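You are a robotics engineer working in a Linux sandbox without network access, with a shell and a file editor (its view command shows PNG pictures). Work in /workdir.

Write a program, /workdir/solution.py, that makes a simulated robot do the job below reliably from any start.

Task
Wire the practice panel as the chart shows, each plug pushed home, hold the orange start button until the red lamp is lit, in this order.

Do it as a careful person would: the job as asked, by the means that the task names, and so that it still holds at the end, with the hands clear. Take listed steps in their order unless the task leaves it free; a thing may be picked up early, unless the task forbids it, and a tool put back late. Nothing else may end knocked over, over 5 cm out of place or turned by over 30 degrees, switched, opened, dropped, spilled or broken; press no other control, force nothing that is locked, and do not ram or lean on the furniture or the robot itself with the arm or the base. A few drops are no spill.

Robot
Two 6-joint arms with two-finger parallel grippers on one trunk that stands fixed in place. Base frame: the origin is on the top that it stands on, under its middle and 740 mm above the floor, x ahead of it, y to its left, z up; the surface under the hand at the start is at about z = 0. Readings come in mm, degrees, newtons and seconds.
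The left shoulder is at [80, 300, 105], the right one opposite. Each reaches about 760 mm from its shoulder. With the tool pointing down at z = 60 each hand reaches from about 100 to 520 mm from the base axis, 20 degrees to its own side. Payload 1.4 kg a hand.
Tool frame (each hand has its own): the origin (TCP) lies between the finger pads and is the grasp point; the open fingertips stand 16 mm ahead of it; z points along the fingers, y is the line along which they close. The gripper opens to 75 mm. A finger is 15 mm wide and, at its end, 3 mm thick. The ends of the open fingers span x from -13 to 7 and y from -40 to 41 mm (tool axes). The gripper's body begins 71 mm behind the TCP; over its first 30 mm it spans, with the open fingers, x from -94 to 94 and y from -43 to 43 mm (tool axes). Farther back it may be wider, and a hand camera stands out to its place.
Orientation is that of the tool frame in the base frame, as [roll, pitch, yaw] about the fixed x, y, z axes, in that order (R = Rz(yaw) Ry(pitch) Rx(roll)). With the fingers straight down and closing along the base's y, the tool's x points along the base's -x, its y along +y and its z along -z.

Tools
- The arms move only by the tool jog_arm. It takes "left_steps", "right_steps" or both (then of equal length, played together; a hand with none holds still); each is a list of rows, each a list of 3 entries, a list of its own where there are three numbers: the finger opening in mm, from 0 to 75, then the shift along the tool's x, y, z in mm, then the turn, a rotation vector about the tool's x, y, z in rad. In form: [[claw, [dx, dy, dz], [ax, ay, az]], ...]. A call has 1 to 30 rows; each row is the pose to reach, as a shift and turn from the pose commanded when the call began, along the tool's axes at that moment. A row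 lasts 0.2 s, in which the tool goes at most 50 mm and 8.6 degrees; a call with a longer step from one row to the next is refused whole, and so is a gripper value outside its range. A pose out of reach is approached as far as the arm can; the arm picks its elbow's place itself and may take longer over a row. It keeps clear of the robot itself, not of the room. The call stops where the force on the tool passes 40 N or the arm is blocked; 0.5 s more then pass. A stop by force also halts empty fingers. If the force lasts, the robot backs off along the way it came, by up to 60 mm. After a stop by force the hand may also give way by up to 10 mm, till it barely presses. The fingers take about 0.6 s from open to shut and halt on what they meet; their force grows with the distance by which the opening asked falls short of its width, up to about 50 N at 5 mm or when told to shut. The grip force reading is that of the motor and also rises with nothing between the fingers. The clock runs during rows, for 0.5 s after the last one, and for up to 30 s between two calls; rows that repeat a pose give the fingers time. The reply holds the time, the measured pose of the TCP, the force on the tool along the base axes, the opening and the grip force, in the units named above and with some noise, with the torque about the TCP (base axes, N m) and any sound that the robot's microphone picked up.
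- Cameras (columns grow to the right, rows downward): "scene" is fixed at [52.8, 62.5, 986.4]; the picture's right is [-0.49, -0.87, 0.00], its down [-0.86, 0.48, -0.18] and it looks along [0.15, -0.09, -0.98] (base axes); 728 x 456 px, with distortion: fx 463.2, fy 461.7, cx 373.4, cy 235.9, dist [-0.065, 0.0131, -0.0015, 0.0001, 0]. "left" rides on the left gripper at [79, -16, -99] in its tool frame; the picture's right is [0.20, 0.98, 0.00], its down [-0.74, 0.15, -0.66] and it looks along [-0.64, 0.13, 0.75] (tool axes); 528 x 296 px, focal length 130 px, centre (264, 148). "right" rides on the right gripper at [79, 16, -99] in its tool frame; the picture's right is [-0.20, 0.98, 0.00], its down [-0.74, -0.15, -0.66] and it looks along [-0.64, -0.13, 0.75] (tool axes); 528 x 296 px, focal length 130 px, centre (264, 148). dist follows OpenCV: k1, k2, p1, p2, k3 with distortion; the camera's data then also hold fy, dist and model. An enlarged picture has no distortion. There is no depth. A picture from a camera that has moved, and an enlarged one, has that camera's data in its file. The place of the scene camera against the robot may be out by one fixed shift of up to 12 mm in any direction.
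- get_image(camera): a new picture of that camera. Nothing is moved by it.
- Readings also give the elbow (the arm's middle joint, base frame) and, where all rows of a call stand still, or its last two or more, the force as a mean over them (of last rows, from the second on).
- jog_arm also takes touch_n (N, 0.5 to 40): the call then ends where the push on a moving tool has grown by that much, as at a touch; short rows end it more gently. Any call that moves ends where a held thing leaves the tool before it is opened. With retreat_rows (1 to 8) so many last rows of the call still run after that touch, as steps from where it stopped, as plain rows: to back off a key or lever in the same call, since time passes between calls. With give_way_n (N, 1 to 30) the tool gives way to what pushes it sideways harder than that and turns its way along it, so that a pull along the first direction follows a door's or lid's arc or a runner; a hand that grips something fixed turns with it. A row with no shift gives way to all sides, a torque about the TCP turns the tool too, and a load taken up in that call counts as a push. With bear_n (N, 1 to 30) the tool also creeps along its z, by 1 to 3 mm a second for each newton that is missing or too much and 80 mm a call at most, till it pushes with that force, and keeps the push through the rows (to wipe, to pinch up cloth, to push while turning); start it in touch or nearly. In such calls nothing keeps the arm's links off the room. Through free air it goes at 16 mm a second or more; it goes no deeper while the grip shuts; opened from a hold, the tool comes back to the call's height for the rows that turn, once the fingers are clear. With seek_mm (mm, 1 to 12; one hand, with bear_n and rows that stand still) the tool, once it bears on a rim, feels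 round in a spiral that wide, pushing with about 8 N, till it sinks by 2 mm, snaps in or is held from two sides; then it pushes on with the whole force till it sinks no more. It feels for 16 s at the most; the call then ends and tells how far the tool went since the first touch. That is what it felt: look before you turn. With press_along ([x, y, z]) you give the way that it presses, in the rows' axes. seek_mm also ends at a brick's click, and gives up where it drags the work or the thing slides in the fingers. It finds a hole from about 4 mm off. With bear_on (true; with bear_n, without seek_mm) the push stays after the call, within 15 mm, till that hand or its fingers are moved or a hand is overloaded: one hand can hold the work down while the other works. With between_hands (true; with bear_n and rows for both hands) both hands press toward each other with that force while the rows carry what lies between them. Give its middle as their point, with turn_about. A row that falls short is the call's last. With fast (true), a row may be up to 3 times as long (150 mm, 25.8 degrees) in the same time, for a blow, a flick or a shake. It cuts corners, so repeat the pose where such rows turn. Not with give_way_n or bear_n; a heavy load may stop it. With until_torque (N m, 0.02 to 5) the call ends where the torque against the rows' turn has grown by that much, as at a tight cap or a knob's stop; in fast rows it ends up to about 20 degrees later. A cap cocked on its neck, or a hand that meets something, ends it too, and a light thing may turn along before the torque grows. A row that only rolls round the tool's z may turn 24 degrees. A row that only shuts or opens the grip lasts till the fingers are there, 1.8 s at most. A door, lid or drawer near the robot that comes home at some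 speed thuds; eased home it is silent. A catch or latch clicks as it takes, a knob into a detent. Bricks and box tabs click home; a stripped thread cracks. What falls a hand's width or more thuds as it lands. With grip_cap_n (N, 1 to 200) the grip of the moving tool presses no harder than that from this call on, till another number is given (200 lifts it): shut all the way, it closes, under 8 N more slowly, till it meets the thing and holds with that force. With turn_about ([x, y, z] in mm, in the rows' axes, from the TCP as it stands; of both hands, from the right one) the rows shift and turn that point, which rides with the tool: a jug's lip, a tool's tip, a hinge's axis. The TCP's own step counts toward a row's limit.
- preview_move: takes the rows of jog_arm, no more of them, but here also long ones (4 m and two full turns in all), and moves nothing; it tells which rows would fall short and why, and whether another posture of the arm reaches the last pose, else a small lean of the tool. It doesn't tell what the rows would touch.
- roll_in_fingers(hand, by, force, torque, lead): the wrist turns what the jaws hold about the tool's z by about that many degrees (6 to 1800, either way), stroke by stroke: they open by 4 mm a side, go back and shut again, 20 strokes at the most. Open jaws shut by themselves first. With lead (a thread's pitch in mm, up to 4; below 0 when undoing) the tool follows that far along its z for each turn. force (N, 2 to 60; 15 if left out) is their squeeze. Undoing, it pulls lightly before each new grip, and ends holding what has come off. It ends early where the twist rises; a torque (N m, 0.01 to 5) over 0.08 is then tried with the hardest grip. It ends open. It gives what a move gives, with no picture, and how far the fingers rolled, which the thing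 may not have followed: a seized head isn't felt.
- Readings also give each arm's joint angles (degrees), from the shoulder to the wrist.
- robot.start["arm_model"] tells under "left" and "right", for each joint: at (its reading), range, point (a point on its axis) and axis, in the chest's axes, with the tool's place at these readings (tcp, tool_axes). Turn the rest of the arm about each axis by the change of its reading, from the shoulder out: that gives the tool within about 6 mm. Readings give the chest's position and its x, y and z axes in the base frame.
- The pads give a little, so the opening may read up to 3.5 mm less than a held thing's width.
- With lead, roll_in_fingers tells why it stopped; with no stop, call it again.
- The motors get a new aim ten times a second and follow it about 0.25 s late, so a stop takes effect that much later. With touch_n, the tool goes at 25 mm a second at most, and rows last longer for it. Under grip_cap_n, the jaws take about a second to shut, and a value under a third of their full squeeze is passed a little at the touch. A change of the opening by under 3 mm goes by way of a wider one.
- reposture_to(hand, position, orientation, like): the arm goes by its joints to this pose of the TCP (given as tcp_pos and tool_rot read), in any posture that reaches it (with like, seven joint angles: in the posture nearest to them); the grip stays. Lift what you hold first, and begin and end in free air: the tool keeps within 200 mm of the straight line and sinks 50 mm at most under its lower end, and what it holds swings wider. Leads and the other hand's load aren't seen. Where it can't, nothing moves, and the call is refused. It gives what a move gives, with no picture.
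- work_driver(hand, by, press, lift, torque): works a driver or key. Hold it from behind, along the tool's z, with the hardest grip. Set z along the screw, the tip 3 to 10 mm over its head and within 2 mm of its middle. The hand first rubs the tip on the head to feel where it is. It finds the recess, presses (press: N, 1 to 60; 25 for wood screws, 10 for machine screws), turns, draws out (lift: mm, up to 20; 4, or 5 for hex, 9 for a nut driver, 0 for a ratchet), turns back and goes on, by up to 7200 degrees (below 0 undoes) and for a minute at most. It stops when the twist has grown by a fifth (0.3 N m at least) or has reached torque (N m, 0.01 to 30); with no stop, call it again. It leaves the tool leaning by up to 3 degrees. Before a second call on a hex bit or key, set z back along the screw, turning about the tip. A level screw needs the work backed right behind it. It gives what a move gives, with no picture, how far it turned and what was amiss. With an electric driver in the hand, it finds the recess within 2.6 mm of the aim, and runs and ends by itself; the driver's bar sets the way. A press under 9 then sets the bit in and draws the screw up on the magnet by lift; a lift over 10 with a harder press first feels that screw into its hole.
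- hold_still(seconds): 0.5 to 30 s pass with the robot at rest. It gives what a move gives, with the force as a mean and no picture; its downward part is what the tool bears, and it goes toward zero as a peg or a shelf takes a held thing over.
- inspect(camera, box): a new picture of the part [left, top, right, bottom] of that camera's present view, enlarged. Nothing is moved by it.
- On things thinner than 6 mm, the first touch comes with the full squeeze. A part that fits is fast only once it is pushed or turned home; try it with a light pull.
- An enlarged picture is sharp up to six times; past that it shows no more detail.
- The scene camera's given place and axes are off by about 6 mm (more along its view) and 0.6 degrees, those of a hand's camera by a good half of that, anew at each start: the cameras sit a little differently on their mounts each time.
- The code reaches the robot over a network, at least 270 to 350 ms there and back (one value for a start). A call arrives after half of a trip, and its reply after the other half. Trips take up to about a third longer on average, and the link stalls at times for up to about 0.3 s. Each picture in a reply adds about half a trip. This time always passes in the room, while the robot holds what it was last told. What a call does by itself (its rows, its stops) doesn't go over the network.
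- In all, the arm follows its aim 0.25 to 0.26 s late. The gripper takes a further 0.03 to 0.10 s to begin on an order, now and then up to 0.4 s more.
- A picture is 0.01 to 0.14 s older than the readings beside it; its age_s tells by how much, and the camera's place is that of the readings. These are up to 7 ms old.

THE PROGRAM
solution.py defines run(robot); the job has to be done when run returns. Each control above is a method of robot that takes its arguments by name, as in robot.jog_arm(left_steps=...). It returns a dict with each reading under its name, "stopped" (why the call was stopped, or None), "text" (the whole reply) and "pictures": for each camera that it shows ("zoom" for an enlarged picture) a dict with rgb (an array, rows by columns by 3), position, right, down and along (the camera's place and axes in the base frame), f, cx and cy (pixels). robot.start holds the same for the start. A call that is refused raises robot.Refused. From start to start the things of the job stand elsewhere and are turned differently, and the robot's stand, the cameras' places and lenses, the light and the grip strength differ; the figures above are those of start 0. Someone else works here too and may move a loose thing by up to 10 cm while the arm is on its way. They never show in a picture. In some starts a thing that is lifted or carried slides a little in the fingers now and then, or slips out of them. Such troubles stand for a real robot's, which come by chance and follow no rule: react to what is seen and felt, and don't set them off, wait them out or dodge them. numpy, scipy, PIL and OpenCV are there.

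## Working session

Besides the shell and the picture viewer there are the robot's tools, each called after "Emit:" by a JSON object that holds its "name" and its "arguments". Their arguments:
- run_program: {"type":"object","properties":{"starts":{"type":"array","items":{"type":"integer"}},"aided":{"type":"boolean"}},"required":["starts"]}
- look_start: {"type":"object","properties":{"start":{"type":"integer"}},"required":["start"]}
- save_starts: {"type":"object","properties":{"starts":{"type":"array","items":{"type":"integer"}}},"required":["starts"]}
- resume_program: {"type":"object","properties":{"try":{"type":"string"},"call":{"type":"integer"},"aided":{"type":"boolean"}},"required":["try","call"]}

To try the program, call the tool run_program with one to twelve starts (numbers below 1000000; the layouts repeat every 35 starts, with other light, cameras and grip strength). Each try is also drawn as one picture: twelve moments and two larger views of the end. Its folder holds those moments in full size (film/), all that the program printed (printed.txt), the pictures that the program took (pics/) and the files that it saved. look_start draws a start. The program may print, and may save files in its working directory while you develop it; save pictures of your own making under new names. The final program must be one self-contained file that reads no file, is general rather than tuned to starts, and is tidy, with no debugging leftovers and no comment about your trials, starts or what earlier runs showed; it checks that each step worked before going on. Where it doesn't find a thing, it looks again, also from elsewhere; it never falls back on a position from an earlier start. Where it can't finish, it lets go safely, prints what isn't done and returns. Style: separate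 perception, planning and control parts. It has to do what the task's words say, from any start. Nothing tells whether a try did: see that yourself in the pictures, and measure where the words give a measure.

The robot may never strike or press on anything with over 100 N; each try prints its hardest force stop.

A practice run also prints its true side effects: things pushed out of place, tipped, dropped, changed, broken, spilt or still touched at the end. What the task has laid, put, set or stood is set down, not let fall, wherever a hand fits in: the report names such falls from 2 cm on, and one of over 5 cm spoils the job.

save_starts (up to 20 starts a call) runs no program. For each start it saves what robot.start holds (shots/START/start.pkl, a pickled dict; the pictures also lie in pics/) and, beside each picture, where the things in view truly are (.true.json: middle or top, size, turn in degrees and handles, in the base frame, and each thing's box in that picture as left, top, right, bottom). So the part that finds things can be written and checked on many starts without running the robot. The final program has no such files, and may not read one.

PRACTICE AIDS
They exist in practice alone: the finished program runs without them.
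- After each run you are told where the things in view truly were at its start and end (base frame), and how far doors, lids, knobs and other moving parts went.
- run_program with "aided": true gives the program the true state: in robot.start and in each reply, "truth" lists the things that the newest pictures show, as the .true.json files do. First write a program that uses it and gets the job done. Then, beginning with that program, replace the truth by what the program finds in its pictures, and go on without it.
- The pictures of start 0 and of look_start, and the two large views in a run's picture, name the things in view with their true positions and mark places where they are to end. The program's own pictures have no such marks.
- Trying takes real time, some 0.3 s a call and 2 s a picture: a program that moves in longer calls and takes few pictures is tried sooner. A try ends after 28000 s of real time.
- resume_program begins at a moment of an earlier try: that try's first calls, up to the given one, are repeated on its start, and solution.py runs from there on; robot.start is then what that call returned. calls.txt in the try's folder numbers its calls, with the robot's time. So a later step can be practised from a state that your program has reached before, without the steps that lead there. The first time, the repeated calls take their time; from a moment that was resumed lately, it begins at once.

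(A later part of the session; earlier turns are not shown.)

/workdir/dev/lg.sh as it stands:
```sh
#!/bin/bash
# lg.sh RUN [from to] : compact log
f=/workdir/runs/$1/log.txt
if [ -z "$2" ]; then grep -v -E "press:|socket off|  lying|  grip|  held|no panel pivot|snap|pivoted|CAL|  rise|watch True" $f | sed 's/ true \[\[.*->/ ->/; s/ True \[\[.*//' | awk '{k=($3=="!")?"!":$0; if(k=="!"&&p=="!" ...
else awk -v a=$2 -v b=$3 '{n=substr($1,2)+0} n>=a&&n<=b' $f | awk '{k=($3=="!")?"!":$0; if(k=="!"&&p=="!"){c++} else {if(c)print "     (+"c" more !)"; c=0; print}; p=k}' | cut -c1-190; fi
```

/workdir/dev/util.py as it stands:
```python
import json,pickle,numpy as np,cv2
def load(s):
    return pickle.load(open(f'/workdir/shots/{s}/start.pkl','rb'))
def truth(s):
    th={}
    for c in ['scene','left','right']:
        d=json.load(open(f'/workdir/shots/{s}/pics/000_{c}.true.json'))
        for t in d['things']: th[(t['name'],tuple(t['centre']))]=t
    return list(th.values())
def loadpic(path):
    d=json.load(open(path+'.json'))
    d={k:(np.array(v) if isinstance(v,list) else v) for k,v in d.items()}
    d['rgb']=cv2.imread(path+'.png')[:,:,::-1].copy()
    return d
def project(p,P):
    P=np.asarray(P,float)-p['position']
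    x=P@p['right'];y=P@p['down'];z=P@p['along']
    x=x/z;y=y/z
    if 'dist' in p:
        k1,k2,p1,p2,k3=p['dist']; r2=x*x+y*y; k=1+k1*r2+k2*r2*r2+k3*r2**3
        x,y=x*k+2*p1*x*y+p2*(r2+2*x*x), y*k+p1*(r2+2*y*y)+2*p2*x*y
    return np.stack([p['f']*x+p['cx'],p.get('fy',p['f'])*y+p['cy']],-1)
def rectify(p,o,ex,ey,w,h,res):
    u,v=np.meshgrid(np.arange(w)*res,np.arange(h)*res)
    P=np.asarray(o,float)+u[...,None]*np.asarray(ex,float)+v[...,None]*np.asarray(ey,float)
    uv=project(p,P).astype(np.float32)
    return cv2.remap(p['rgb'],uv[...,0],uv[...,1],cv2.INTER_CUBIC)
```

View /workdir/runs/033_start136/film.png

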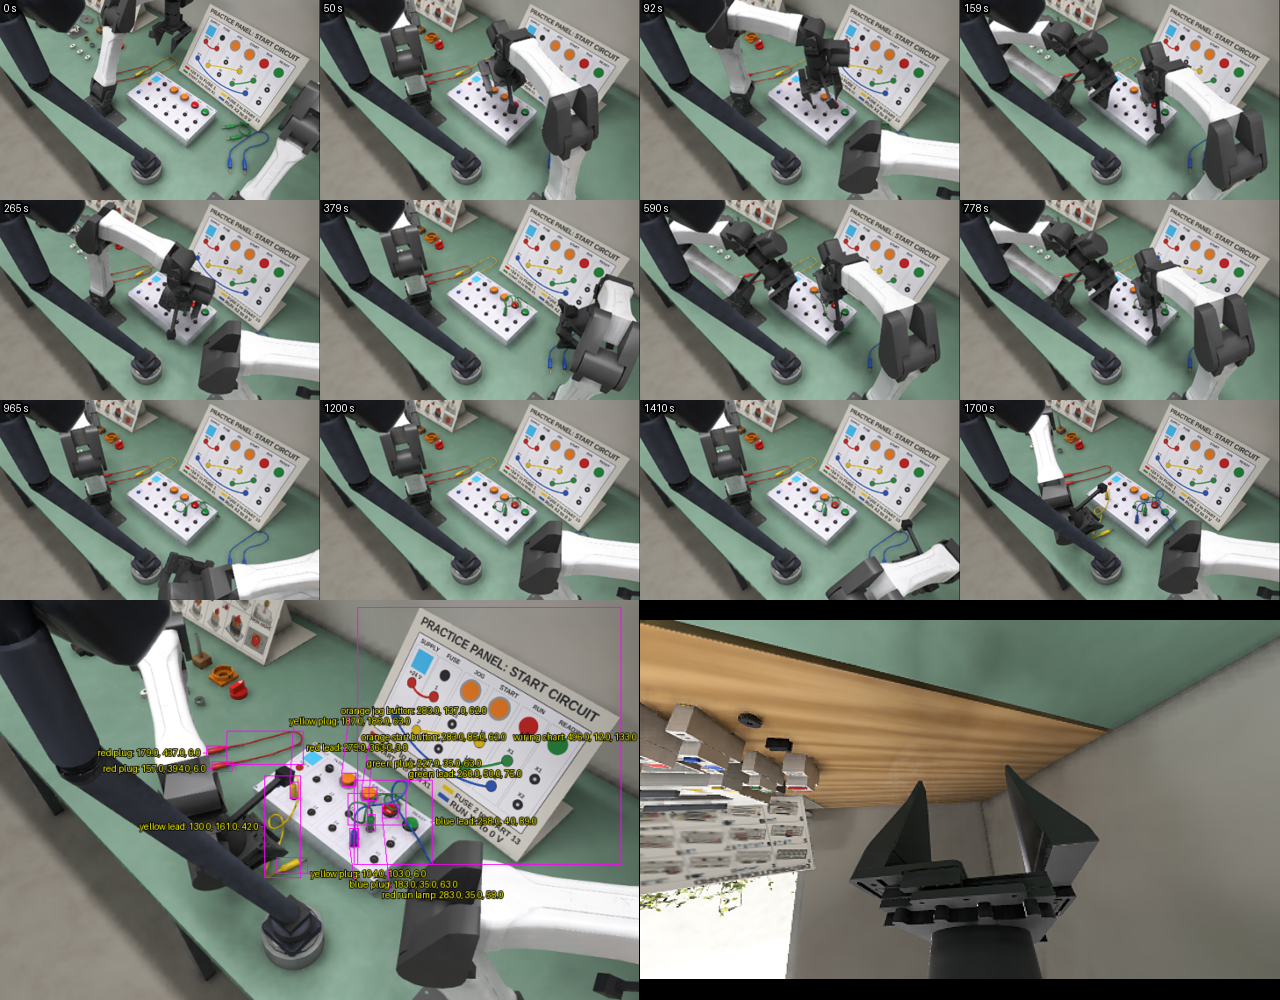

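```bash
cd /workdir && for s in 137 139 129; do echo "=== $s"; dev/lg.sh 033_start$s; done
```

```text
=== 137
[30 78s] STEP green [[-97, -208, 6, -142, 0], [-127, -170, 6, -143, 0]] -> ('right', 'right', 'RUN X1', [-127, -170], 'cost 43.8 grasp 8.8 open 27 angle 106')
[32 86s]   no panel sight_lying
[90 201s] INSERTED RUN X1
[94 213s] STEP green [] -> None
[94 213s] HANDSEARCH green
[96 222s]   no panel search_spot
[103 243s] STEP green [[-34, -83, 55, -138, 0]] -> ('right', 'right', 'START 14', [-34, -83], 'cost 15.7 grasp 8.1 open 38 angle 90')
[114 264s]   ! ['heard: pop']
[131 300s]   (raise) the green plug lies askew in the fingers
[132 304s] PLUG_IN FAILED
[169 378s] INSERTED START 14
[173 390s] STEP blue [[-122, -341, 6, -171, 0], [-129, -293, 6, -171, 0]] -> ('right', 'right', 'RUN X2', [-129, -293], 'cost 73.0 grasp 6.8 open 38 angle 63')
[190 429s] DRAGGED
[193 433s] STEP blue [[-72, -289, 6, 172, -2], [-121, -340, 6, -179, 0]] -> ('right', 'right', 'RUN X2', [-72, -289], 'cost 67.6 grasp 2.5 open 27 angle 68')
[240 526s] INSERTED RUN X2
[244 538s] STEP yellow [[-112, 218, 6, 154, 0], [-133, 175, 6, 152, -1]] -> ('right', 'right', 'FUSE 2', [-133, 175], 'cost 45.2 grasp 8.8 open 27 angle -75')
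[247 551s]   no panel sight_lying
[306 653s] ENTER FAILED
[329 689s] SWEPT [[-104, 203, 6, 165, 0], [-53, 78, 102, 71, -88]]
[348 718s] PUSH FAILED 11.2 [[-103, 208, 6, 161, 0], [-50, 76, 90, 72, -88]]
[351 725s] PLUG_IN FAILED
[369 767s] SWEPT [[-99, 204, 6, 149, 0], [-43, 73, 104, 31, -87]]
[404 808s] ENTER FAILED
[420 842s] SWEPT [[-68, 195, 6, 152, 0], [-49, 74, 94, 31, -88]]
[447 880s] PUSH FAILED 9.7 [[-59, 207, 6, -26, 0], [-48, 76, 88, 31, -88]]
[450 886s] PLUG_IN FAILED
[463 926s] SWEPT [[-104, 228, 6, -35, 0], [-47, 76, 107, 130, -88]]
[482 954s] PUSH FAILED 9.7 [[-105, 228, 6, -32, 0], [-48, 75, 89, 129, -89]]
[493 980s] SWEPT [[-112, 221, 6, -21, 0], [-48, 75, 97, 130, -89]]
[517 1014s] PUSH FAILED 9.7 [[-112, 221, 6, -20, 0], [-49, 75, 89, 130, -89]]
[520 1021s] PLUG_IN FAILED
[520 1021s]   (raise) the yellow plug does not go into socket FUSE 2
[526 1046s] LAID [-201.7   75.1  102.6] [[-125, 207, 7, -80, 0], [-228, 49, 6, 106, 0]]
[529 1053s] STEP red [[-61, 316, 6, -168, -2], [-51, 269, 6, -168, -1]] -> ('left', 'left', '+24 V', [-51, 269], 'cost 61.4 grasp 3.0 open 27 angle 75')
[571 1136s] INSERTED +24 V
[575 1148s] STEP red [[-67, 318, 6, 135, 0]] -> ('left', 'left', 'FUSE 1', [-67, 318], 'cost 69.2 grasp 2.5 open 27 angle 66')
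[621 1240s] INSERTED FUSE 1 False [[12, 77, 65, 125, 88], [12, 122, 63, 150, 90]]
[623 1252s] CHECK FUSE 1
[627 1263s]   examined ('FUSE 1',) 2.7 [[12, 77, 65, 125, 88], [12, 122, 63, 150, 90]]
[638 1284s]   ! ['heard: pop']
[640 1286s] UNPLUGGED ('FUSE 1', np.float64(2.7120739205621724)) [[12, 76, 92, 126, 90], [12, 122, 63, 150, 90]]
[677 1340s] SWEPT [[4, 78, 80, 127, 89], [12, 122, 63, 150, 90]]
[720 1398s] INSERTED FUSE 1 False [[13, 76, 64, 129, 88], [12, 122, 63, 150, 90]]
[720 1398s]   (raise) the red plug is not home in socket FUSE 1
[722 1410s] CHECK FUSE 1
[726 1421s]   examined ('FUSE 1',) 1.2 [[13, 76, 64, 129, 88], [12, 122, 63, 150, 90]]
[730 1430s] STEP blue [[-109, -277, 6, -128, 0]] -> ('right', 'right', '0 V', [-109, -277], 'cost 87.2 grasp 5.9 open 27 angle 79')
[758 1492s]   learn [-1.5 -0.2  2.8  7.5  3.2  1.2]
[760 1492s]   learn [-0.7  0.6 -2.7 -7.1 -4.7  0.2]
[775 1518s] INSERTED 0 V
[779 1531s] STEP yellow [[-125, 207, 6, 100, 0], [-228, 49, 6, -73, 0]] -> ('left', 'left', 'FUSE 2', [-125, 207], 'cost 44.7 grasp 4.3 open 27 angle 74')
[802 1581s]   (raise) the left arm cannot reach its goal
[828 1634s] SWEPT [[-50, 79, 81, -11, 90], [-119, 46, 8, -113, 11]]
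[850 1662s] INSERTED FUSE 2
[854 1674s] STEP yellow [[-119, 46, 6, 88, 1]] -> ('left', 'left', 'START 13', [-119, 46], 'cost 31.0 grasp 3.8 open 27 angle 74')
[866 1701s] TIME CAP
[866 1701s] cpu 159.7 wall 2801.3
=== 139
[32 76s] STEP green [[-113, -230, 6, 150, 0], [-89, -188, 6, 150, 0]] -> ('right', 'right', 'RUN X1', [-89, -188], 'cost 31.7 grasp 2.6 open 27 angle 66')
[80 173s] INSERTED RUN X1
[84 185s] STEP green [[-110, -216, 6, -152, -1]] -> ('right', 'right', 'START 14', [-110, -216], 'cost 51.6 grasp 4.8 open 27 angle 83')
[130 278s] INSERTED START 14
[134 290s] STEP blue [[77, -326, 6, 173, -3], [83, -273, 6, 169, -2]] -> ('right', 'right', 'RUN X2', [77, -326], 'cost 70.6 grasp 4.5 open 27 angle 85')
[181 382s] INSERTED RUN X2
[185 394s] STEP yellow [[-135, 216, 6, 178, 0], [-136, 168, 6, 178, 0]] -> ('left', 'left', 'FUSE 2', [-136, 168], 'cost 42.6 grasp 6.2 open 27 angle 77')
[187 403s]   learn [ 0.  -0.3 -0.1  4.5 -0.9 -0.3]
[235 497s] INSERTED FUSE 2
[239 510s] STEP yellow [[-135, 209, 6, 151, 0]] -> ('left', 'left', 'START 13', [-135, 209], 'cost 62.9 grasp 6.8 open 38 angle 74')
[298 620s] INSERTED START 13
[302 633s] STEP red [[-52, 295, 6, 179, -1], [-50, 343, 6, 179, -2]] -> ('left', 'left', '+24 V', [-52, 295], 'cost 64.0 grasp 2.5 open 27 angle 67')
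[351 730s] INSERTED +24 V
[355 743s] STEP red [[-47, 343, 6, 123, 0]] -> ('left', 'left', 'FUSE 1', [-47, 343], 'cost 71.4 grasp 2.5 open 27 angle 66')
[398 833s] INSERTED FUSE 1
[402 846s] STEP blue [[77, -231, 6, -97, 0]] -> ('right', 'right', '0 V', [77, -231], 'cost 74.1 grasp 5.4 open 27 angle 89')
[463 967s] PUSH FAILED 4.6 [[-48, 123, 67, 66, 88], [-53, -73, 63, -127, 84]]
[502 1025s] SWEPT [[-56, 120, 78, 66, 87], [-53, -73, 64, -127, 83]]
[531 1069s] PUSH FAILED 4.9 [[-48, 123, 67, 66, 88], [-53, -73, 64, -127, 84]]
[534 1076s] PLUG_IN FAILED
[542 1098s]   ! ['stopped in row 6 (right hand): the arm was blocked; cp is now the measured one']
[542 1098s]   (raise) the right hand met something
[543 1100s] PLUG_IN FAILED
[577 1166s] SWEPT [[-47, 123, 87, 64, 89], [-53, -73, 65, -127, 83]]
[600 1202s] INSERTED 0 V
[602 1217s]   ! ['right hand out of reach, approached as far as the arm can: row 27 (row 27: the arm would m', 'heard: pop']
[616 1235s] LOOKED OVER left unseen {'0 V'}
[623 1254s] LOOKED OVER right unseen {'0 V'}
[624 1260s] CHECK 0 V
[632 1283s]   examined ('0 V',) None [[28, 34, 64, 50, 24], [-52, -75, 65, -126, 89]]
[635 1290s] STEP blue [[31, 36, 58, -139, 0]] -> None
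[635 1290s] HANDSEARCH blue
[642 1317s] STEP blue [[47, 28, 58, -171, 3], [102, -171, 6, -18, 0], [29, 18, 58, 144, 2]] -> ('right', 'right', '0 V', [102, -171], 'cost 41.9 grasp 10.5 open 27 angle 
[645 1324s] NOT SEEN LYING 130
[645 1324s]   (raise) no blue plug lies under the right hand
[648 1330s] STEP blue [[31, 36, 58, -139, 0]] -> None
[648 1330s] HANDSEARCH blue
[655 1357s] STEP blue [[48, 28, 58, -171, 3], [102, -176, 6, -21, 1], [29, 18, 58, 145, 3]] -> ('right', 'right', '0 V', [102, -176], 'cost 49.7 grasp 9.0 open 38 angle -
[657 1364s]   no panel sight_lying
[658 1364s]   no panel sight_lying
[658 1364s] NOT SEEN LYING 130
[662 1369s] NOT SEEN LYING 55
[667 1378s]   (raise) the blue plug is not in the fingers
[672 1388s] STEP blue [[31, 36, 58, -139, 0]] -> None
[672 1388s] HANDSEARCH blue
[679 1415s] STEP blue [[101, -173, 6, -19, 0], [50, 30, 59, -175, 3], [29, 18, 58, 143, 2], [110, -184, 6, -54, 1]] -> ('right', 'right', '0 V', [110, -184], 'cost 50.1 g
[682 1426s]   no panel sight_lying
[683 1426s] NOT SEEN LYING 130
[683 1426s]   (raise) no blue plug lies under the right hand
[687 1436s] STEP blue [[31, 36, 58, -139, 0], [50, 51, 58, 34, 0]] -> None
[687 1436s] HANDSEARCH blue
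[694 1464s] STEP blue [[102, -173, 6, -19, 0], [51, 29, 58, -176, 2], [29, 19, 58, 145, 3]] -> ('right', 'right', '0 V', [102, -173], 'cost 62.6 grasp 14.5 open 27 angle 
[694 1464s]   (raise) no loose blue plug was found where a hand can take it
[694 1464s] FREE blue
[705 1487s]   ! ['heard: pop']
[707 1488s] UNPLUGGED ('RUN X2',) [[26, 34, 62, 45, 20], [-53, -77, 92, -129, 89]]
[709 1495s] TOWED [  70.6 -465.4  225.1] [[123, -278, 6, 118, 0], [80, -469, 204, 163, 82]]
[734 1538s] INSERTED RUN X2
[738 1551s] STEP blue [[96, -231, 6, -115, -1]] -> ('right', 'right', '0 V', [96, -231], 'cost 72.5 grasp 3.6 open 27 angle 83')
[780 1643s] SWEPT [[-45, 120, 88, 65, 89], [-52, -75, 63, -125, 90]]
[793 1664s]   no panel push_home
[797 1669s] INSERTED 0 V
[810 1700s] TIME CAP
[810 1700s] cpu 155.0 wall 2807.1
=== 129
[25 70s] STUDY CHART
[28 70s] STEP green [[62, -255, 6, -161, -1], [47, -209, 6, -161, -1]] -> ('right', 'right', 'RUN X1', [47, -209], 'cost 41.7 grasp 3.5 open 27 angle 83')
[79 166s] INSERTED RUN X1
[83 177s] STEP green [[55, -242, 6, -82, 0]] -> ('right', 'right', 'START 14', [55, -242], 'cost 63.4 grasp 4.6 open 27 angle 90')
[134 277s] INSERTED START 14
[138 288s] STEP blue [[-137, -320, 6, -141, 0], [-166, -282, 6, -142, 0]] -> ('right', 'right', 'RUN X2', [-137, -320], 'cost 68.5 grasp 2.5 open 27 angle 66')
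[187 384s] INSERTED RUN X2
[191 396s] STEP yellow [[-49, 240, 6, -165, 0], [-61, 287, 6, -166, 0]] -> ('left', 'left', 'FUSE 2', [-49, 240], 'cost 51.1 grasp 2.5 open 27 angle 66')
[239 487s] INSERTED FUSE 2
[243 500s] STEP yellow [[-64, 279, 6, 133, 0]] -> ('left', 'left', 'START 13', [-64, 279], 'cost 75.1 grasp 2.9 open 27 angle 74')
[304 611s] INSERTED START 13
[308 623s] STEP red [[15, 199, 6, 115, 0]] -> ('right', 'right', '+24 V', [15, 199], 'cost 36.7 grasp 8.3 open 27 angle -82')
[312 634s] NOT SEEN LYING 130
[318 643s] NOT SEEN LYING 55
[331 682s] LAID [-153.2  187.2   78.4] [[-161, 190, 64, 84, 10], [-9, 11, 59, -111, 6]]
[335 692s] STEP red [[-146, 174, 6, 120, -1], [-7, 11, 58, 79, 0]] -> ('right', 'right', '+24 V', [-7, 11], 'cost 19.7 grasp 8.0 open 27 angle -90')
[388 789s] ENTER FAILED
[409 826s] SWEPT [[-93, 177, 6, 173, 0], [13, 122, 97, -159, -89]]
[442 874s] PUSH FAILED 8.1 [[-106, 165, 7, -14, 8], [12, 120, 88, -159, -87]]
[445 881s] PLUG_IN FAILED
[469 937s] SWEPT [[-156, 166, 6, 164, 0], [11, 121, 103, -70, -88]]
[488 967s] PUSH FAILED 8.7 [[-157, 161, 6, 176, 0], [12, 117, 88, -70, -85]]
[505 1002s] SWEPT [[-157, 159, 6, 179, 0], [11, 123, 97, -70, -87]]
[520 1021s] ENTER FAILED
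[523 1029s] PLUG_IN FAILED
[552 1093s] SWEPT [[-94, 195, 7, 163, 5], [12, 121, 104, 161, -89]]
[566 1117s] PUSH FAILED 8.1 [[-91, 189, 7, -112, 5], [11, 121, 89, 161, -88]]
[582 1150s] SWEPT [[-56, 183, 6, 160, 0], [15, 121, 96, 161, -89]]
[598 1169s] ENTER FAILED
[601 1176s] PLUG_IN FAILED
[601 1176s]   (raise) the red plug does not go into socket +24 V
[607 1205s] LAID [ -2.  218.8  90.4] [[-137, 162, 6, -161, 0], [-10, 211, 8, 19, 10]]
[611 1215s] STEP blue [] -> None
[611 1215s] HANDSEARCH blue
[613 1221s]   no panel search_spot
[615 1225s]   no panel search_spot
[622 1247s] STEP blue [[-165, -258, 5, -137, -1]] -> ('right', 'right', '0 V', [-165, -258], 'cost 91.7 grasp 10.6 open 27 angle 75')
[625 1252s]   ! ["right hand would fall short: row 25 (row 25: the arm would meet the robot's body; short by 4.0 mm and 0.0 degrees; another posture of the arm reaches "]
[638 1282s] DRAGGED
[641 1288s] STEP blue [[-110, -274, 6, -132, 1]] -> ('right', 'right', '0 V', [-110, -274], 'cost 87.8 grasp 6.5 open 27 angle 67')
[654 1319s]   ! ['stopped in row 30 (right hand): the held thing left the tool; cp is now the measured one']
[654 1319s]   (raise) the right arm met something on its way
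[654 1319s]   (raise) the blue plug is not in the fingers
[659 1327s] STEP blue [[-33, -187, 6, -178, -1]] -> ('right', 'right', '0 V', [-33, -187], 'cost 47.8 grasp 3.6 open 27 angle 75')
[715 1424s]   no panel push_home
[719 1429s] INSERTED 0 V
[723 1441s] STEP red [[-136, 162, 6, -160, 0], [-8, 211, 6, -177, 0], [17, 212, 6, 3, 1]] -> ('left', 'left', '+24 V', [-8, 211], 'cost 33.6 grasp 3.0 open 27 angle 74')
[747 1491s]   (raise) the left arm cannot reach its goal
[771 1542s] SWEPT [[-110, 165, 6, 171, 0], [10, 124, 83, 50, 88]]
[788 1567s] INSERTED +24 V
[792 1579s] STEP red [[-109, 164, 6, 169, 0]] -> ('right', 'right', 'FUSE 1', [-109, 164], 'cost 37.9 grasp 9.6 open 27 angle -106')
[812 1626s] LAID [-89.7 222.2  82.2] [[-103, 218, 6, 150, 0], [12, 122, 63, 51, 90]]
[816 1635s] STEP red [[-102, 218, 6, 151, -1]] -> ('right', 'right', 'FUSE 1', [-102, 218], 'cost 50.0 grasp 5.0 open 27 angle 83')
[845 1704s] TIME CAP
[845 1704s] cpu 175.2 wall 2803.7
```

```bash
cd /workdir && for s in 134 116 127 128; do echo "=== $s"; dev/lg.sh 033_start$s; done; cat dev/show.py dev/u2.py
```

```text
=== 134
[27 72s] STUDY CHART
[30 72s] STEP green [[-53, -247, 6, -179, 0], [-59, -198, 6, -178, 0]] -> ('right', 'right', 'RUN X1', [-59, -198], 'cost 35.8 grasp 3.3 open 27 angle 74')
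[79 165s] INSERTED RUN X1
[83 177s] STEP green [[-50, -258, 6, -162, -1]] -> ('right', 'right', 'START 14', [-50, -258], 'cost 63.8 grasp 3.0 open 27 angle 75')
[142 280s] INSERTED START 14
[146 292s] STEP blue [[31, -285, 6, -69, 1], [6, -288, 6, -97, 1]] -> ('right', 'right', 'RUN X2', [6, -288], 'cost 70.7 grasp 7.1 open 27 angle 75')
[158 317s]   ! ['stopped in row 1 (right hand): the force on the tool passed its limit at 40 N (the reading']
[159 320s]   (raise) the blue plug is not in the fingers
[160 321s]   (raise) the right arm cannot reach its goal
[160 321s]   (raise) the right arm cannot reach its goal
[161 322s]   ! ['right hand out of reach, approached as far as the arm can: row 1 (row 1: joint 4 at its en']
[164 328s] STEP blue [[-8, -293, 6, -102, 1], [33, -286, 6, -65, 1]] -> ('right', 'right', 'RUN X2', [-8, -293], 'cost 66.8 grasp 3.1 open 27 angle 73')
[218 430s] INSERTED RUN X2
[222 443s] STEP yellow [] -> None
[222 443s] HANDSEARCH yellow
[230 472s] STEP yellow [[-122, 197, 7, 171, -1]] -> ('left', 'left', 'FUSE 2', [-122, 197], 'cost 41.2 grasp 3.8 open 27 angle 67')
[278 569s] INSERTED FUSE 2
[282 582s] STEP yellow [] -> None
[282 582s] HANDSEARCH yellow
[285 593s]   no panel search_spot
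[286 601s] STEP yellow [[-119, 249, 7, 121, 1]] -> ('left', 'left', 'START 13', [-119, 249], 'cost 75.3 grasp 7.1 open 27 angle 86')
[343 707s] INSERTED START 13
[347 720s] STEP red [] -> None
[347 720s] HANDSEARCH red
[354 744s] STEP red [[-27, 285, 5, 153, -1], [-4, 328, 5, 150, 0]] -> ('left', 'left', '+24 V', [-4, 328], 'cost 62.2 grasp 2.4 open 27 angle 66')
[400 833s] INSERTED +24 V
[404 845s] STEP red [] -> None
[404 845s] HANDSEARCH red
[406 849s]   no panel search_spot
[407 853s] STEP red [[-36, 268, 4, 130, -1]] -> ('left', 'left', 'FUSE 1', [-36, 268], 'cost 65.1 grasp 3.6 open 27 angle 83')
[456 941s] INSERTED FUSE 1
[461 956s] STEP blue [[5, -272, 6, -78, 2]] -> ('right', 'right', '0 V', [5, -272], 'cost 85.4 grasp 4.1 open 27 angle 80')
[533 1085s]   no panel push_home
[537 1090s] INSERTED 0 V
[549 1110s] LOOKED OVER left unseen set()
[550 1123s] LOOKED OVER right unseen set()
[557 1139s]   ! ['heard: click']
[559 1142s] LAMP True
[561 1147s]   (raise) the right arm cannot reach its goal
[573 1161s] LOOKED OVER left unseen set()
[574 1174s] LOOKED OVER right unseen set()
[574 1174s] cpu 101.6 wall 1951.1
=== 116
[32 74s] STEP green [[-116, -187, 6, -161, 0], [-101, -233, 6, -160, 0]] -> ('right', 'right', 'RUN X1', [-116, -187], 'cost 42.8 grasp 6.1 open 27 angle 85')
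[83 180s] INSERTED RUN X1
[87 192s] STEP green [[-117, -240, 6, -134, 0]] -> ('right', 'right', 'START 14', [-117, -240], 'cost 65.9 grasp 8.0 open 38 angle 66')
[128 284s] PUSH FAILED 3.4 [[-8, -75, 63, -130, 90], [-52, -24, 65, -74, 88]]
[139 306s] SWEPT [[-8, -75, 63, -130, 90], [-52, -25, 83, -74, 88]]
[158 337s] PUSH FAILED 2.9 [[-8, -75, 63, -130, 90], [-52, -25, 65, -74, 89]]
[161 343s] PLUG_IN FAILED
[185 393s] SWEPT [[-8, -75, 63, -130, 90], [-53, -27, 82, -36, 89]]
[205 420s] INSERTED START 14
[209 433s] STEP blue [[62, -304, 6, -141, -1], [-44, -158, 6, 179, -1]] -> ('right', 'right', 'RUN X2', [-44, -158], 'cost 40.0 grasp 19.8 open 19 angle 75')
[226 473s] DRAGGED
[229 477s] STEP blue [[-30, -220, 6, -161, -2], [62, -304, 6, -141, -1]] -> ('right', 'right', 'RUN X2', [-30, -220], 'cost 48.8 grasp 3.9 open 27 angle 69')
[278 566s] INSERTED RUN X2
[282 578s] STEP yellow [[-135, 239, 6, -149, 0], [-109, 198, 6, -149, -1]] -> ('left', 'left', 'FUSE 2', [-109, 198], 'cost 37.3 grasp 2.6 open 27 angle 67')
[339 680s] INSERTED FUSE 2
[343 692s] STEP yellow [[-135, 225, 6, 147, 0]] -> ('left', 'left', 'START 13', [-135, 225], 'cost 69.0 grasp 7.1 open 38 angle 66')
[401 794s] INSERTED START 13
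[405 807s] STEP red [[-98, 317, 6, 164, 0], [-80, 356, 6, 161, 0]] -> ('left', 'left', '+24 V', [-80, 356], 'cost 67.1 grasp 2.4 open 27 angle 66')
[442 881s] ENTER FAILED
[463 916s] SWEPT [[9, 124, 83, 141, 90], [-87, 288, 6, 133, 0]]
[485 946s] INSERTED +24 V
[489 957s] STEP red [[-87, 287, 6, 130, 0]] -> ('left', 'left', 'FUSE 1', [-87, 287], 'cost 68.3 grasp 3.3 open 27 angle 66')
[530 1042s] PUSH FAILED 2.9 [[12, 122, 63, 141, 90], [12, 76, 65, -70, 90]]
[554 1081s] SWEPT [[12, 122, 63, 141, 90], [9, 74, 83, -70, 89]]
[571 1104s] INSERTED FUSE 1
[575 1117s] STEP blue [[61, -228, 6, -79, 1]] -> ('right', 'right', '0 V', [61, -228], 'cost 73.7 grasp 6.8 open 27 angle 89')
[614 1210s]   ! ["left hand out of reach, approached as far as the arm can: row 12 (row 12: the arm can't ta"]
[638 1243s] INSERTED 0 V
[654 1271s] LOOKED OVER left unseen {'RUN X1'}
[661 1290s] LOOKED OVER right unseen set()
[670 1312s]   ! ['heard: click']
[672 1315s] LAMP True
[689 1344s] LOOKED OVER left unseen set()
[690 1351s] LOOKED OVER right unseen set()
[690 1351s] cpu 126.3 wall 2315.4
=== 127
[29 64s] STEP green [[-110, -210, 6, -160, 0], [-125, -164, 6, -160, 0]] -> ('right', 'right', 'RUN X1', [-110, -210], 'cost 48.2 grasp 7.5 open 38 angle 63')
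[71 149s] INSERTED RUN X1
[75 162s] STEP green [[-120, -154, 6, -177, 0]] -> ('left', 'left', 'START 14', [-120, -154], 'cost 44.5 grasp 14.3 open 27 angle -88')
[78 177s]   ! ['left hand out of reach, approached as far as the arm can: row 3 (row 3: the arm would meet']
[78 177s]   (raise) the left arm fell short on its way
[80 187s]   ! ["left hand out of reach, approached as far as the arm can: row 7 (row 7: the arm can't take"]
[83 190s] STEP green [[-119, -164, 6, -160, 0]] -> ('left', 'left', 'START 14', [-119, -164], 'cost 51.0 grasp 19.5 open 38 angle -80')
[87 203s] NOT SEEN LYING 130
[88 203s]   ! ['left hand would fall short: row 6, 7, 8, 9, 10, 11, 12, 13, 14, 15, 16, 17, 18, 19, 20, 21, 22, 23, 24, 25, 26, 27, 28, 29 (row 6: the arm would meet ']
     (+5 more !)
[93 203s]   (raise) the left hand cannot take the green plug where it lies
[97 220s] STEP green [[-119, -164, 6, -161, 0]] -> ('right', 'right', 'START 14', [-119, -164], 'cost 54.4 grasp 22.8 open 38 angle -94')
[101 234s]   ! ["right hand would fall short: row 21, 22, 23, 24, 25, 26, 27, 28, 29 (row 21: the arm would meet the robot's body; short by 3.0 mm and 0.0 degrees; no "]
     (+5 more !)
[106 234s]   (raise) the right hand cannot take the green plug where it lies
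[110 251s] STEP blue [[-3, -333, 6, 154, -2], [18, -290, 6, 153, -2]] -> ('right', 'right', 'RUN X2', [-3, -333], 'cost 67.6 grasp 3.1 open 27 angle 76')
[164 349s] INSERTED RUN X2
[168 361s] STEP yellow [[24, 232, 6, 148, -1], [-2, 192, 6, 148, 0]] -> ('right', 'right', 'FUSE 2', [-2, 192], 'cost 39.7 grasp 8.6 open 27 angle -98')
[187 410s] LAID [-88.2 223.3  81.8] [[21, 234, 6, 142, 0], [-71, 240, 6, 138, 0]]
[191 420s] STEP yellow [[22, 234, 6, 142, -1], [-71, 239, 6, 138, 0]] -> ('left', 'left', 'FUSE 2', [22, 234], 'cost 50.5 grasp 3.6 open 27 angle 75')
[245 517s] INSERTED FUSE 2
[249 529s] STEP yellow [[-76, 234, 6, 135, 0]] -> ('left', 'left', 'START 13', [-76, 234], 'cost 62.0 grasp 4.0 open 27 angle 90')
[305 631s] INSERTED START 13
[309 644s] STEP red [[-178, 221, 6, 171, 0], [-173, 269, 6, 174, 0]] -> ('left', 'left', '+24 V', [-173, 269], 'cost 66.2 grasp 2.5 open 27 angle 66')
[353 735s] INSERTED +24 V
[357 747s] STEP red [[-152, 198, 6, 158, 0]] -> ('right', 'right', 'FUSE 1', [-152, 198], 'cost 56.9 grasp 5.1 open 27 angle 90')
[410 849s] INSERTED FUSE 1
[414 861s] STEP blue [[1, -267, 6, -130, 1]] -> ('right', 'right', '0 V', [1, -267], 'cost 83.9 grasp 3.5 open 27 angle 81')
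[456 952s]   no panel push_home
[456 952s] PUSH FAILED 2.2 [[-49, 122, 64, 53, 87], [-52, -75, 63, -160, 90]]
[495 1010s] SWEPT [[-53, 122, 83, 54, 84], [-52, -75, 63, -160, 90]]
[518 1042s]   no panel push_home
[522 1047s] INSERTED 0 V
[526 1061s] STEP green [[-119, -164, 6, -161, 0]] -> ('left', 'left', 'START 14', [-119, -164], 'cost 56.4 grasp 16.8 open 27 angle -77')
[526 1061s] HANDSEARCH green
[533 1088s] STEP green [[-118, -165, 5, -160, 1]] -> ('left', 'left', 'START 14', [-118, -165], 'cost 58.2 grasp 18.6 open 38 angle -81')
[533 1088s]   (raise) no loose green plug was found where a hand can take it
[533 1088s] FREE green
[541 1106s]   ! ['heard: pop']
[543 1107s] UNPLUGGED ('RUN X1',) [[-119, -164, 6, -163, 0], [-10, -76, 90, -166, 90]]
[545 1115s] TOWED [ 106.4 -484.8  228.3] [[49, -300, 6, -90, 0], [116, -490, 203, 75, 84]]
[589 1183s] INSERTED RUN X1
[593 1196s] STEP green [[51, -278, 6, -73, 0]] -> ('right', 'right', 'START 14', [51, -278], 'cost 72.6 grasp 3.9 open 27 angle 82')
[637 1283s] INSERTED START 14
[649 1300s] LOOKED OVER left unseen set()
[650 1313s] LOOKED OVER right unseen set()
[661 1334s]   ! ['heard: click']
[663 1337s] LAMP True
[681 1366s] LOOKED OVER left unseen {'RUN X1'}
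[685 1379s] LOOKED OVER right unseen set()
[686 1387s] cpu 147.3 wall 2219.9
=== 128
[26 62s] STUDY CHART
[32 73s] STEP green [[14, -192, 6, -158, 1], [32, -236, 6, -157, -1]] -> ('left', 'left', 'RUN X1', [14, -192], 'cost 36.0 grasp 5.9 open 27 angle 83')
[95 184s] INSERTED RUN X1
[99 194s] STEP green [[32, -235, 6, -126, -1]] -> ('left', 'left', 'START 14', [32, -235], 'cost 60.1 grasp 6.0 open 27 angle 86')
[149 288s] INSERTED START 14
[153 299s] STEP blue [[-171, -279, 6, 139, 1], [-140, -242, 6, 140, 0]] -> ('left', 'left', 'RUN X2', [-140, -242], 'cost 61.2 grasp 3.7 open 27 angle 66')
[191 374s] ENTER FAILED
[206 403s] SWEPT [[-52, -77, 82, 170, 89], [-164, -264, 6, -143, 0]]
[214 410s] ENTER FAILED
[217 418s] PLUG_IN FAILED
[241 466s] SWEPT [[-52, -75, 87, -141, 88], [-116, -219, 7, -154, 0]]
[268 504s] INSERTED RUN X2
[272 513s] STEP yellow [] -> None
[272 513s] HANDSEARCH yellow
[280 542s] STEP yellow [[-69, 206, 8, -176, 0], [-68, 256, 6, -175, -1], [-47, 263, 6, -90, 0]] -> ('left', 'left', 'FUSE 2', [-69, 206], 'cost 39.9 grasp 4.5 open 27 ang
[331 636s] INSERTED FUSE 2
[335 646s] STEP yellow [[-43, 261, 6, -123, 0]] -> ('left', 'left', 'START 13', [-43, 261], 'cost 74.3 grasp 8.1 open 27 angle 106')
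[395 754s] PUSH FAILED 3.2 [[-9, -25, 69, -80, 89], [-47, 76, 63, -131, 90]]
[406 776s] SWEPT [[-6, -25, 86, -80, 89], [-47, 76, 63, -132, 90]]
[432 813s] PUSH FAILED 2.7 [[-8, -24, 65, -81, 88], [-47, 76, 63, -132, 90]]
[435 819s] PLUG_IN FAILED
[436 824s]   (raise) the left hand cannot reach socket START 13
[440 842s] LAID [-158.4  -62.    94.5] [[-150, -73, 6, -82, 0], [-47, 76, 63, -132, 90]]
[443 846s] STEP yellow [[-150, -72, 6, -82, 1]] -> ('left', 'left', 'START 13', [-150, -72], 'cost 42.5 grasp 2.4 open 27 angle 65')
[490 943s] SWEPT [[-25, -17, 85, -125, 86], [-47, 76, 63, -132, 90]]
[527 995s] INSERTED START 13
[531 1006s] STEP red [[-175, 237, 6, 7, 0]] -> ('left', 'left', '+24 V', [-175, 237], 'cost 64.9 grasp 2.9 open 27 angle 66')
[534 1012s]   ! ['left hand would fall short: row 23, 24, 25, 26, 27, 28, 29 (row 23: joint 4 at its end (1 is at the shoulder); short by 11.0 mm and 329.0 degrees; ano']
[580 1102s] INSERTED +24 V
[584 1113s] STEP red [] -> None
[584 1113s] HANDSEARCH red
[586 1118s]   no panel search_spot
[587 1122s] STEP red [[-83, 179, 5, 145, -1]] -> ('left', 'left', 'FUSE 1', [-83, 179], 'cost 37.0 grasp 10.0 open 27 angle -115')
[606 1167s] LAID [-155.2  189.4   80. ] [[12, 123, 63, -170, 90], [-119, 200, 6, 96, 0]]
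[609 1172s] STEP red [] -> None
[609 1172s] HANDSEARCH red
[616 1193s] STEP red [[-118, 199, 5, 97, -1]] -> ('left', 'left', 'FUSE 1', [-118, 199], 'cost 49.3 grasp 8.0 open 27 angle -91')
[635 1236s] LAID [-158.9   64.8   77.1] [[12, 123, 63, -170, 90], [-122, 58, 6, -80, 2]]
[638 1241s] STEP red [] -> None
[638 1241s] HANDSEARCH red
[640 1246s]   no panel search_spot
[647 1269s] STEP red [[-124, 58, 6, 12, 0]] -> ('left', 'left', 'FUSE 1', [-124, 58], 'cost 27.2 grasp 3.0 open 27 angle 66')
[701 1368s] INSERTED FUSE 1
[705 1379s] STEP blue [[-116, -216, 6, -152, -2]] -> ('left', 'left', '0 V', [-116, -216], 'cost 66.8 grasp 4.9 open 27 angle 84')
[758 1478s] INSERTED 0 V
[770 1494s] LOOKED OVER left unseen set()
[771 1506s] LOOKED OVER right unseen set()
[781 1524s]   ! ['heard: click']
[783 1527s] LAMP True
[785 1532s]   (raise) the left arm cannot reach its goal
[797 1543s] LOOKED OVER left unseen set()
[798 1555s] LOOKED OVER right unseen set()
[798 1555s] cpu 144.5 wall 2619.8
from u2 import *
V=views(sys.argv[1]); cols=int(sys.argv[2]); a=sys.argv[3]
if ',' in a: w=[int(x) for x in a.split(',') if x]; V=[d for d in V if d['n'] in w]
elif a.isdigit(): V=[d for d in V if int(a)<=d['n']<=int(sys.argv[4])]
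else: V=[d for d in V if d['kind']==a][:24]
sheet([mkview(d).rgb for d in V],cols,['%d %s'%(d['n'],d['kind']) for d in V])
import sys,time,json,pickle,glob,os
from lib import *
from util import load,truth,loadpic
np.set_printoptions(precision=1,suppress=True,linewidth=200)
def true_panel(s):
    t=truth(s%35)
    b=np.array([x for x in t if x['name']=='orange start button'][0]['centre']); l=[x for x in t if x['name']=='red run lamp'][0]
    R=turn(UP,np.float64(l['yaw']+90)); return pose(R,b*[1,1,0]-R@[48,-25,0])
def true_plugs(s,c,things=None):
    W=inv(true_panel(s)); out=[]
    for t in (things or truth(s)):
        if t['name']==c+' plug':
            d=heading(t['yaw']-90.); out.append(W@frame(d,UP,np.array(t['centre'])+8*d))
    return out
def draw(view,plug,im,k=1,col=(255,0,255)):
    pts,nr,names=plug_outline(view,plug)
    for p in view.project(apply(plug,pts)): cv2.circle(im,tuple(np.round((p+0.5)*k-0.5).astype(int).tolist()),0 if k==1 else 1,col,-1)
def loadall(path):
    out=[]
    with open(path,'rb') as f:
        while True:
            try: out.append(pickle.load(f))
            except EOFError: return out
def rundir(p): return (glob.glob('/workdir/runs/'+p) or sorted(glob.glob('/workdir/runs/%s*'%p)))[-1]
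def views(p): return loadall(rundir(p)+'/views.pkl')
def mkview(d):
    v=View(dict(rgb=cv2.imdecode(d['rgb'],1),f=d['f'],cx=d['centre'][0]+.5,cy=d['centre'][1]+.5),d['pose'].copy(),(1,1)); v.doubt=d['doubt'].copy(); return v
def sheet(ims,cols,labels=None,flip=True,W=None,name='v.png'):
    W=W or min(528,1500//cols); H=W*296//528; out=[]
    for i,im in enumerate(ims):
        if flip and im.shape[1]<600: im=im[::-1,::-1]
        s=min(W/im.shape[1],H/im.shape[0]); im=cv2.resize(im,None,fx=s,fy=s,interpolation=cv2.INTER_AREA if s<1 else cv2.INTER_CUBIC)
        o=np.zeros((H,W,3),np.uint8); o[:min(H,im.shape[0]),:min(W,im.shape[1])]=im[:H,:W]
        if labels: cv2.putText(o,str(labels[i]),(3,14),0,0.45,(255,0,255),1)
        out.append(o)
    while len(out)%cols: out.append(out[0]*0)
    cv2.imwrite('/workdir/dev/'+name,np.vstack([np.hstack(out[i:i+cols]) for i in range(0,len(out),cols)])[:,:,::-1])
class Dummy:
    class Refused(Exception): pass
def set_q(arm,q):
    T=arm.kinematics.forward(np.asarray(q,float)); r=arm.rig.readings
    r[arm.name+'_tcp_pos']=T[:3,3]; r[arm.name+'_tool_rot']=Rotation.from_matrix(T[:3,:3]).as_euler('xyz',degrees=True)
def fill_job(job,d,start):
    job.rig.start=start
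    job.__dict__.update({k:v for k,v in d.items() if k not in('workers','room','scene','W')})
    job.room=Room(**{k:v for k,v in d['room'].items()}); job.scene=View(start['pictures']['scene'],d['scene'],SCENE_DOUBT)
    left,right=(Arm(job.rig,n,IDENTITY) for n in SIDES)
    job.workers=[Worker(job.room,left,right),Worker(job.room,right,left)]
    for w,p,(wd,md,lead,op) in zip(job.workers,job.workers[::-1],d['workers']):
        w.partner=p; w.__dict__.update(wd); w.arm.model.__dict__.update({k:v for k,v in md.items() if k!='kinematics'}); w.arm.lead,w.arm.opening=lead,op
def restore(run,n):
    """job as at the last snapshot before call n, arms at their last viewed q"""
    s=int(rundir(run).split('start')[1])%35
    robot=Dummy(); robot.start=pickle.load(open(f'/workdir/shots/{s}/start.pkl','rb'))
    n0,d=[x for x in loadall(rundir(run)+'/states.pkl') if x[0]<=n][-1]
    job=Job(robot); fill_job(job,d,robot.start)
    for w in job.workers: set_q(w.arm,w.arm.model.solve(w.planner.rests()[0].tool)[0])
    for v in views(run):
        if n0<v['n']<=n and 'arm' in v:
            w=job.workers[v['arm']=='right']; set_q(w.arm,v['q']); w.held=v['held']; w.colour=v['colour']
    return job
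```

```bash
cd /workdir && dev/lg.sh 033_start137 244 310; echo; dev/lg.sh 033_start129 308 392
```

```text
[244 538s] STEP yellow [[-112, 218, 6, 154, 0], [-133, 175, 6, 152, -1]] true [[-112, 218, 6, 153, 0], [-133, 175, 6, 153, 0]] -> ('right', 'right', 'FUSE 2', [-133, 175], 'cost 45.2 grasp 8
[247 551s]   no panel sight_lying
[247 551s]   lying [-121, 167, 9, -27, -1] others 3 true [[-112, 218, 6, 153, 0], [-133, 175, 6, 153, 0]]
[251 558s]   lying [-121, 165, 12, -27, -3] others 1 true [[-112, 218, 6, 153, 0], [-133, 175, 6, 153, 0]]
[254 563s]   press: lead [0. 0. 0.] at [-131.7  169.5   21.3] F [1.4 4.4 0.8] T [-0.02, -0.01, 0.0]
[255 565s]   press: lead [0.4 1.7 9. ] at [-130.8  167.4   19. ] F [-0.6  1.3  0.6] T [-0.01, 0.04, 0.03]
[256 567s]   grip ang 108.8 back 23.0 sunk 0.0 at [-131.2  168.2   18.8]
[256 567s]   grip: lean 0 open 27 cost 8.8
[258 569s]   held ang 108.5 back 21.2 sunk 1.3 y0.0 b0.80 p0.28 v1 gap 11.2
[265 588s]   press: lead [1.  4.8 1.7] at [-78.3 143.   71.9] F [ 1.2  1.6 -0.6] T [0.05, -0.01, 0.02]
[266 590s]   press: lead [ 0.2  0.5 -1.9] at [-79.  142.2  72.6] F [ 0.5  2.2 -0.9] T [0.06, 0.04, -0.05]
[270 595s]   held ang 55.1 back 21.1 sunk 4.9 y0.0 b0.59 p0.35 v1 gap 11.0
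[270 595s] pivoted [-75.9 153.2 118.3] [[-104, 209, 6, 160, 0], [-71, 167, 114, 73, -87]]
[277 611s]   press: lead [-0.2  3.4  0.4] at [-72.7 147.7  75.4] F [0.4 4.9 0.2] T [0.01, -0.01, -0.05]
[278 613s]   press: lead [-0.2  5.7  1.7] at [-72.4 143.9  75.8] F [ 0.6  6.  -0.2] T [0.07, 0.04, -0.04]
[279 614s]   press: lead [ 0.1  2.6 -0.2] at [-72.7 143.4  75.9] F [1.  4.1 0.4] T [-0.01, 0.0, -0.04]
[283 620s]   held ang 26.4 back 22.8 sunk 3.6 y-0.0 b0.63 p0.30 v1 gap 10.9
[283 620s] pivoted [-72.  152.6 128.8] [[-103, 209, 6, 161, 0], [-71, 165, 119, 90, -89]]
[286 628s]   watch True eye [-216.6  116.1  141.4] side 0.86 holder az -118
[288 628s]   socket off [-1.2  4.3 25.6] lean 1.0 ang 26.6 back 25.1 sunk 7.0 y-0.4 b0.67 p0.43 v2 | err [ -0.2  -0.3 -15.9] truelean 178
[293 635s]   socket off [ 1.8 -0.4  6.1] lean 1.3 ang 25.9 back 25.1 sunk 6.9 y-0.4 b0.62 p0.19 v2 | err [  0.4   0.3 -16.4] truelean 179
[298 642s]   socket off [ 1.9 -0.5  3.8] lean 1.6 ang 26.4 back 25.0 sunk 7.0 y-0.4 b0.65 p0.19 v2 | err [  0.2   0.4 -15.7] truelean 180
[303 647s]   socket off [-0.1 -0.4  3.4] lean 1.9 ang 28.4 back 24.7 sunk 7.4 y-0.4 b0.71 p0.16 v2 | err [ -0.6   0.3 -16.1] truelean 180
[304 653s]   press: lead [ 0.5  5.2 12. ] at [-55.8  63.5 100. ] F [-0.2  0.4  6.2] T [0.0, -0.04, 0.01]
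[306 653s]   socket off [-3.8 -0.8 -5.4] lean 2.2 ang 29.1 back 24.7 sunk 7.6 y-0.4 b0.68 p0.19 v2 | err [  0.3   0.3 -16. ] truelean 179
[306 653s] ENTER FAILED
[307 656s]   press: lead [-1.2 -2.6 -1.4] at [-57.5  60.2 126. ] F [-0.9 -1.8 -1.2] T [0.04, -0.02, -0.05]
[310 658s]   socket off [-6.7 -5.1 18.4] lean 0.6 ang 25.7 back 25.3 sunk 6.9 y-0.4 b0.65 p0.24 v2 | err [  0.1   0.1 -16.1] truelean 178

[308 623s] STEP red [[15, 199, 6, 115, 0]] true [[14, 194, 18, 73, 42], [-5, 11, 58, 167, 1]] -> ('right', 'right', '+24 V', [15, 199], 'cost 36.7 grasp 8.3 open 27 angle -82')
[312 634s] NOT SEEN LYING 130
[318 643s] NOT SEEN LYING 55
[323 653s]   press: lead [-0.2 -0.1  5.1] at [ 22.3 182.8  19.3] F [0.7 0.2 0.5] T [-0.04, 0.05, -0.03]
[324 655s]   press: lead [ 1.6  2.2 10.8] at [ 21.7 183.1  16.9] F [ 0.  -2.2  3.7] T [0.04, -0.03, 0.03]
[325 657s]   grip ang -81.9 back 23.0 sunk 0.0 at [ 23.1 184.2  16.8]
[325 657s]   grip: lean 0 open 27 cost 8.3
[327 659s]   held None gap 11.1
[329 672s]   press: lead [-0.1 -0.2  4.8] at [-153.9  186.9   19.2] F [ 0.  -1.8  1.1] T [-0.05, 0.02, -0.06]
[331 682s] LAID [-153.2  187.2   78.4] [[-161, 190, 64, 84, 10], [-9, 11, 59, -111, 6]]
[335 692s] STEP red [[-146, 174, 6, 120, -1], [-7, 11, 58, 79, 0]] true [[-146, 174, 9, 133, 17], [-8, 12, 60, -110, 8]] -> ('right', 'right', '+24 V', [-7, 11], 'cost 19.7 grasp 8.0 open 27
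[337 700s]   lying [-7, 15, 57, 77, 2] others 2 true [[-146, 174, 9, 133, 17], [-8, 12, 60, -110, 8]]
[340 706s]   lying [-11, -6, 59, -104, 2] others 0 true [[-148, 174, 10, 128, 21], [-8, 11, 58, -106, 0]]
[344 713s]   press: lead [1.2 1.1 3.8] at [-6.9  8.5 71. ] F [1.  0.8 4.5] T [0.01, 0.09, 0.01]
[345 715s]   press: lead [1.2 0.3 7.2] at [-6.2  7.7 70.5] F [1.1 1.1 7.1] T [-0.02, 0.11, -0.05]
[346 717s]   grip ang 88.6 back 23.0 sunk -0.0 at [-9.8  8.3 70.3]
[346 717s]   grip: lean 0 open 27 cost 3.9
[348 719s]   held ang 88.6 back 22.7 sunk 1.0 y0.0 b0.58 p0.29 v1 gap 11.1
[354 735s]   press: lead [3.8 9.8 0.9] at [  2.1 150.1  74.3] F [ 0.9  3.4 -0.2] T [0.07, -0.02, -0.07]
[355 737s]   press: lead [-0.3  7.6  1.6] at [  1.7 143.4  75.8] F [ 1.4  3.  -0.2] T [0.06, 0.01, -0.01]
[356 739s]   press: lead [ 0.1  0.8 -2.1] at [  2.1 143.1  75. ] F [1.4 2.4 0.2] T [-0.05, 0.04, -0.05]
[360 744s]   held ang 36.2 back 23.4 sunk 4.6 y-0.0 b0.56 p0.38 v1 gap 11.0
[360 744s] pivoted [  3.7 153.9 120.1] [[-147, 189, 6, -172, 0], [2, 167, 113, -89, -89]]
[363 757s]   watch True eye [-41.4 287.3 192.2] side 0.81 holder az -167
[365 757s]   socket off [-4.4  0.6 31.7] lean 1.9 ang 37.5 back 22.6 sunk 4.2 y0.0 b0.73 p0.38 v2 | err [ -0.5  -0.1 -15.9] truelean 178
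[370 764s]   socket off [1.9 3.  7.6] lean 4.2 ang 33.6 back 22.4 sunk 3.4 y-0.0 b0.60 p0.24 v2 | err [  0.1   0.3 -15.9] truelean 179
[375 771s]   socket off [-1.7  0.4  3. ] lean 3.3 ang 36.8 back 22.5 sunk 4.0 y0.1 b0.58 p0.10 v2 | err [ -1.2  -0.3 -15.6] truelean 176
[380 777s]   socket off [-0.1 -1.2  2.8] lean 0.8 ang 37.1 back 22.6 sunk 4.1 y-0.0 b0.69 p0.05 v2 | err [ -0.8   0.1 -15.7] truelean 179
[385 783s]   socket off [ 0.1 -0.6  3.3] lean 0.3 ang 36.8 back 22.5 sunk 3.9 y0.1 b0.61 p0.14 v2 | err [ -0.8  -0.6 -16.2] truelean 179
[386 789s]   press: lead [ 4.9  2.6 12.8] at [  0.9 116.7  96.8] F [-0.3  0.3  5.7] T [0.0, -0.04, 0.02]
[388 789s]   socket off [ 1.2 -3.1 -4.1] lean 0.7 ang 36.4 back 21.6 sunk 4.0 y0.1 b0.62 p0.15 v1 | err [ -0.   -0.8 -14.6] truelean 179
[388 789s] ENTER FAILED
[389 793s]   press: lead [-0.4 -0.9 -4.1] at [  2.7 110.6 117.9] F [-0.6 -0.9 -1.8] T [0.04, 0.02, -0.05]
[392 795s]   socket off [-1.9 -9.  12.9] lean 2.3 ang 36.5 back 26.4 sunk 3.8 y0.1 b0.44 p0.50 v1 | err [ -0.8  -0.9 -19.7] truelean 177
```

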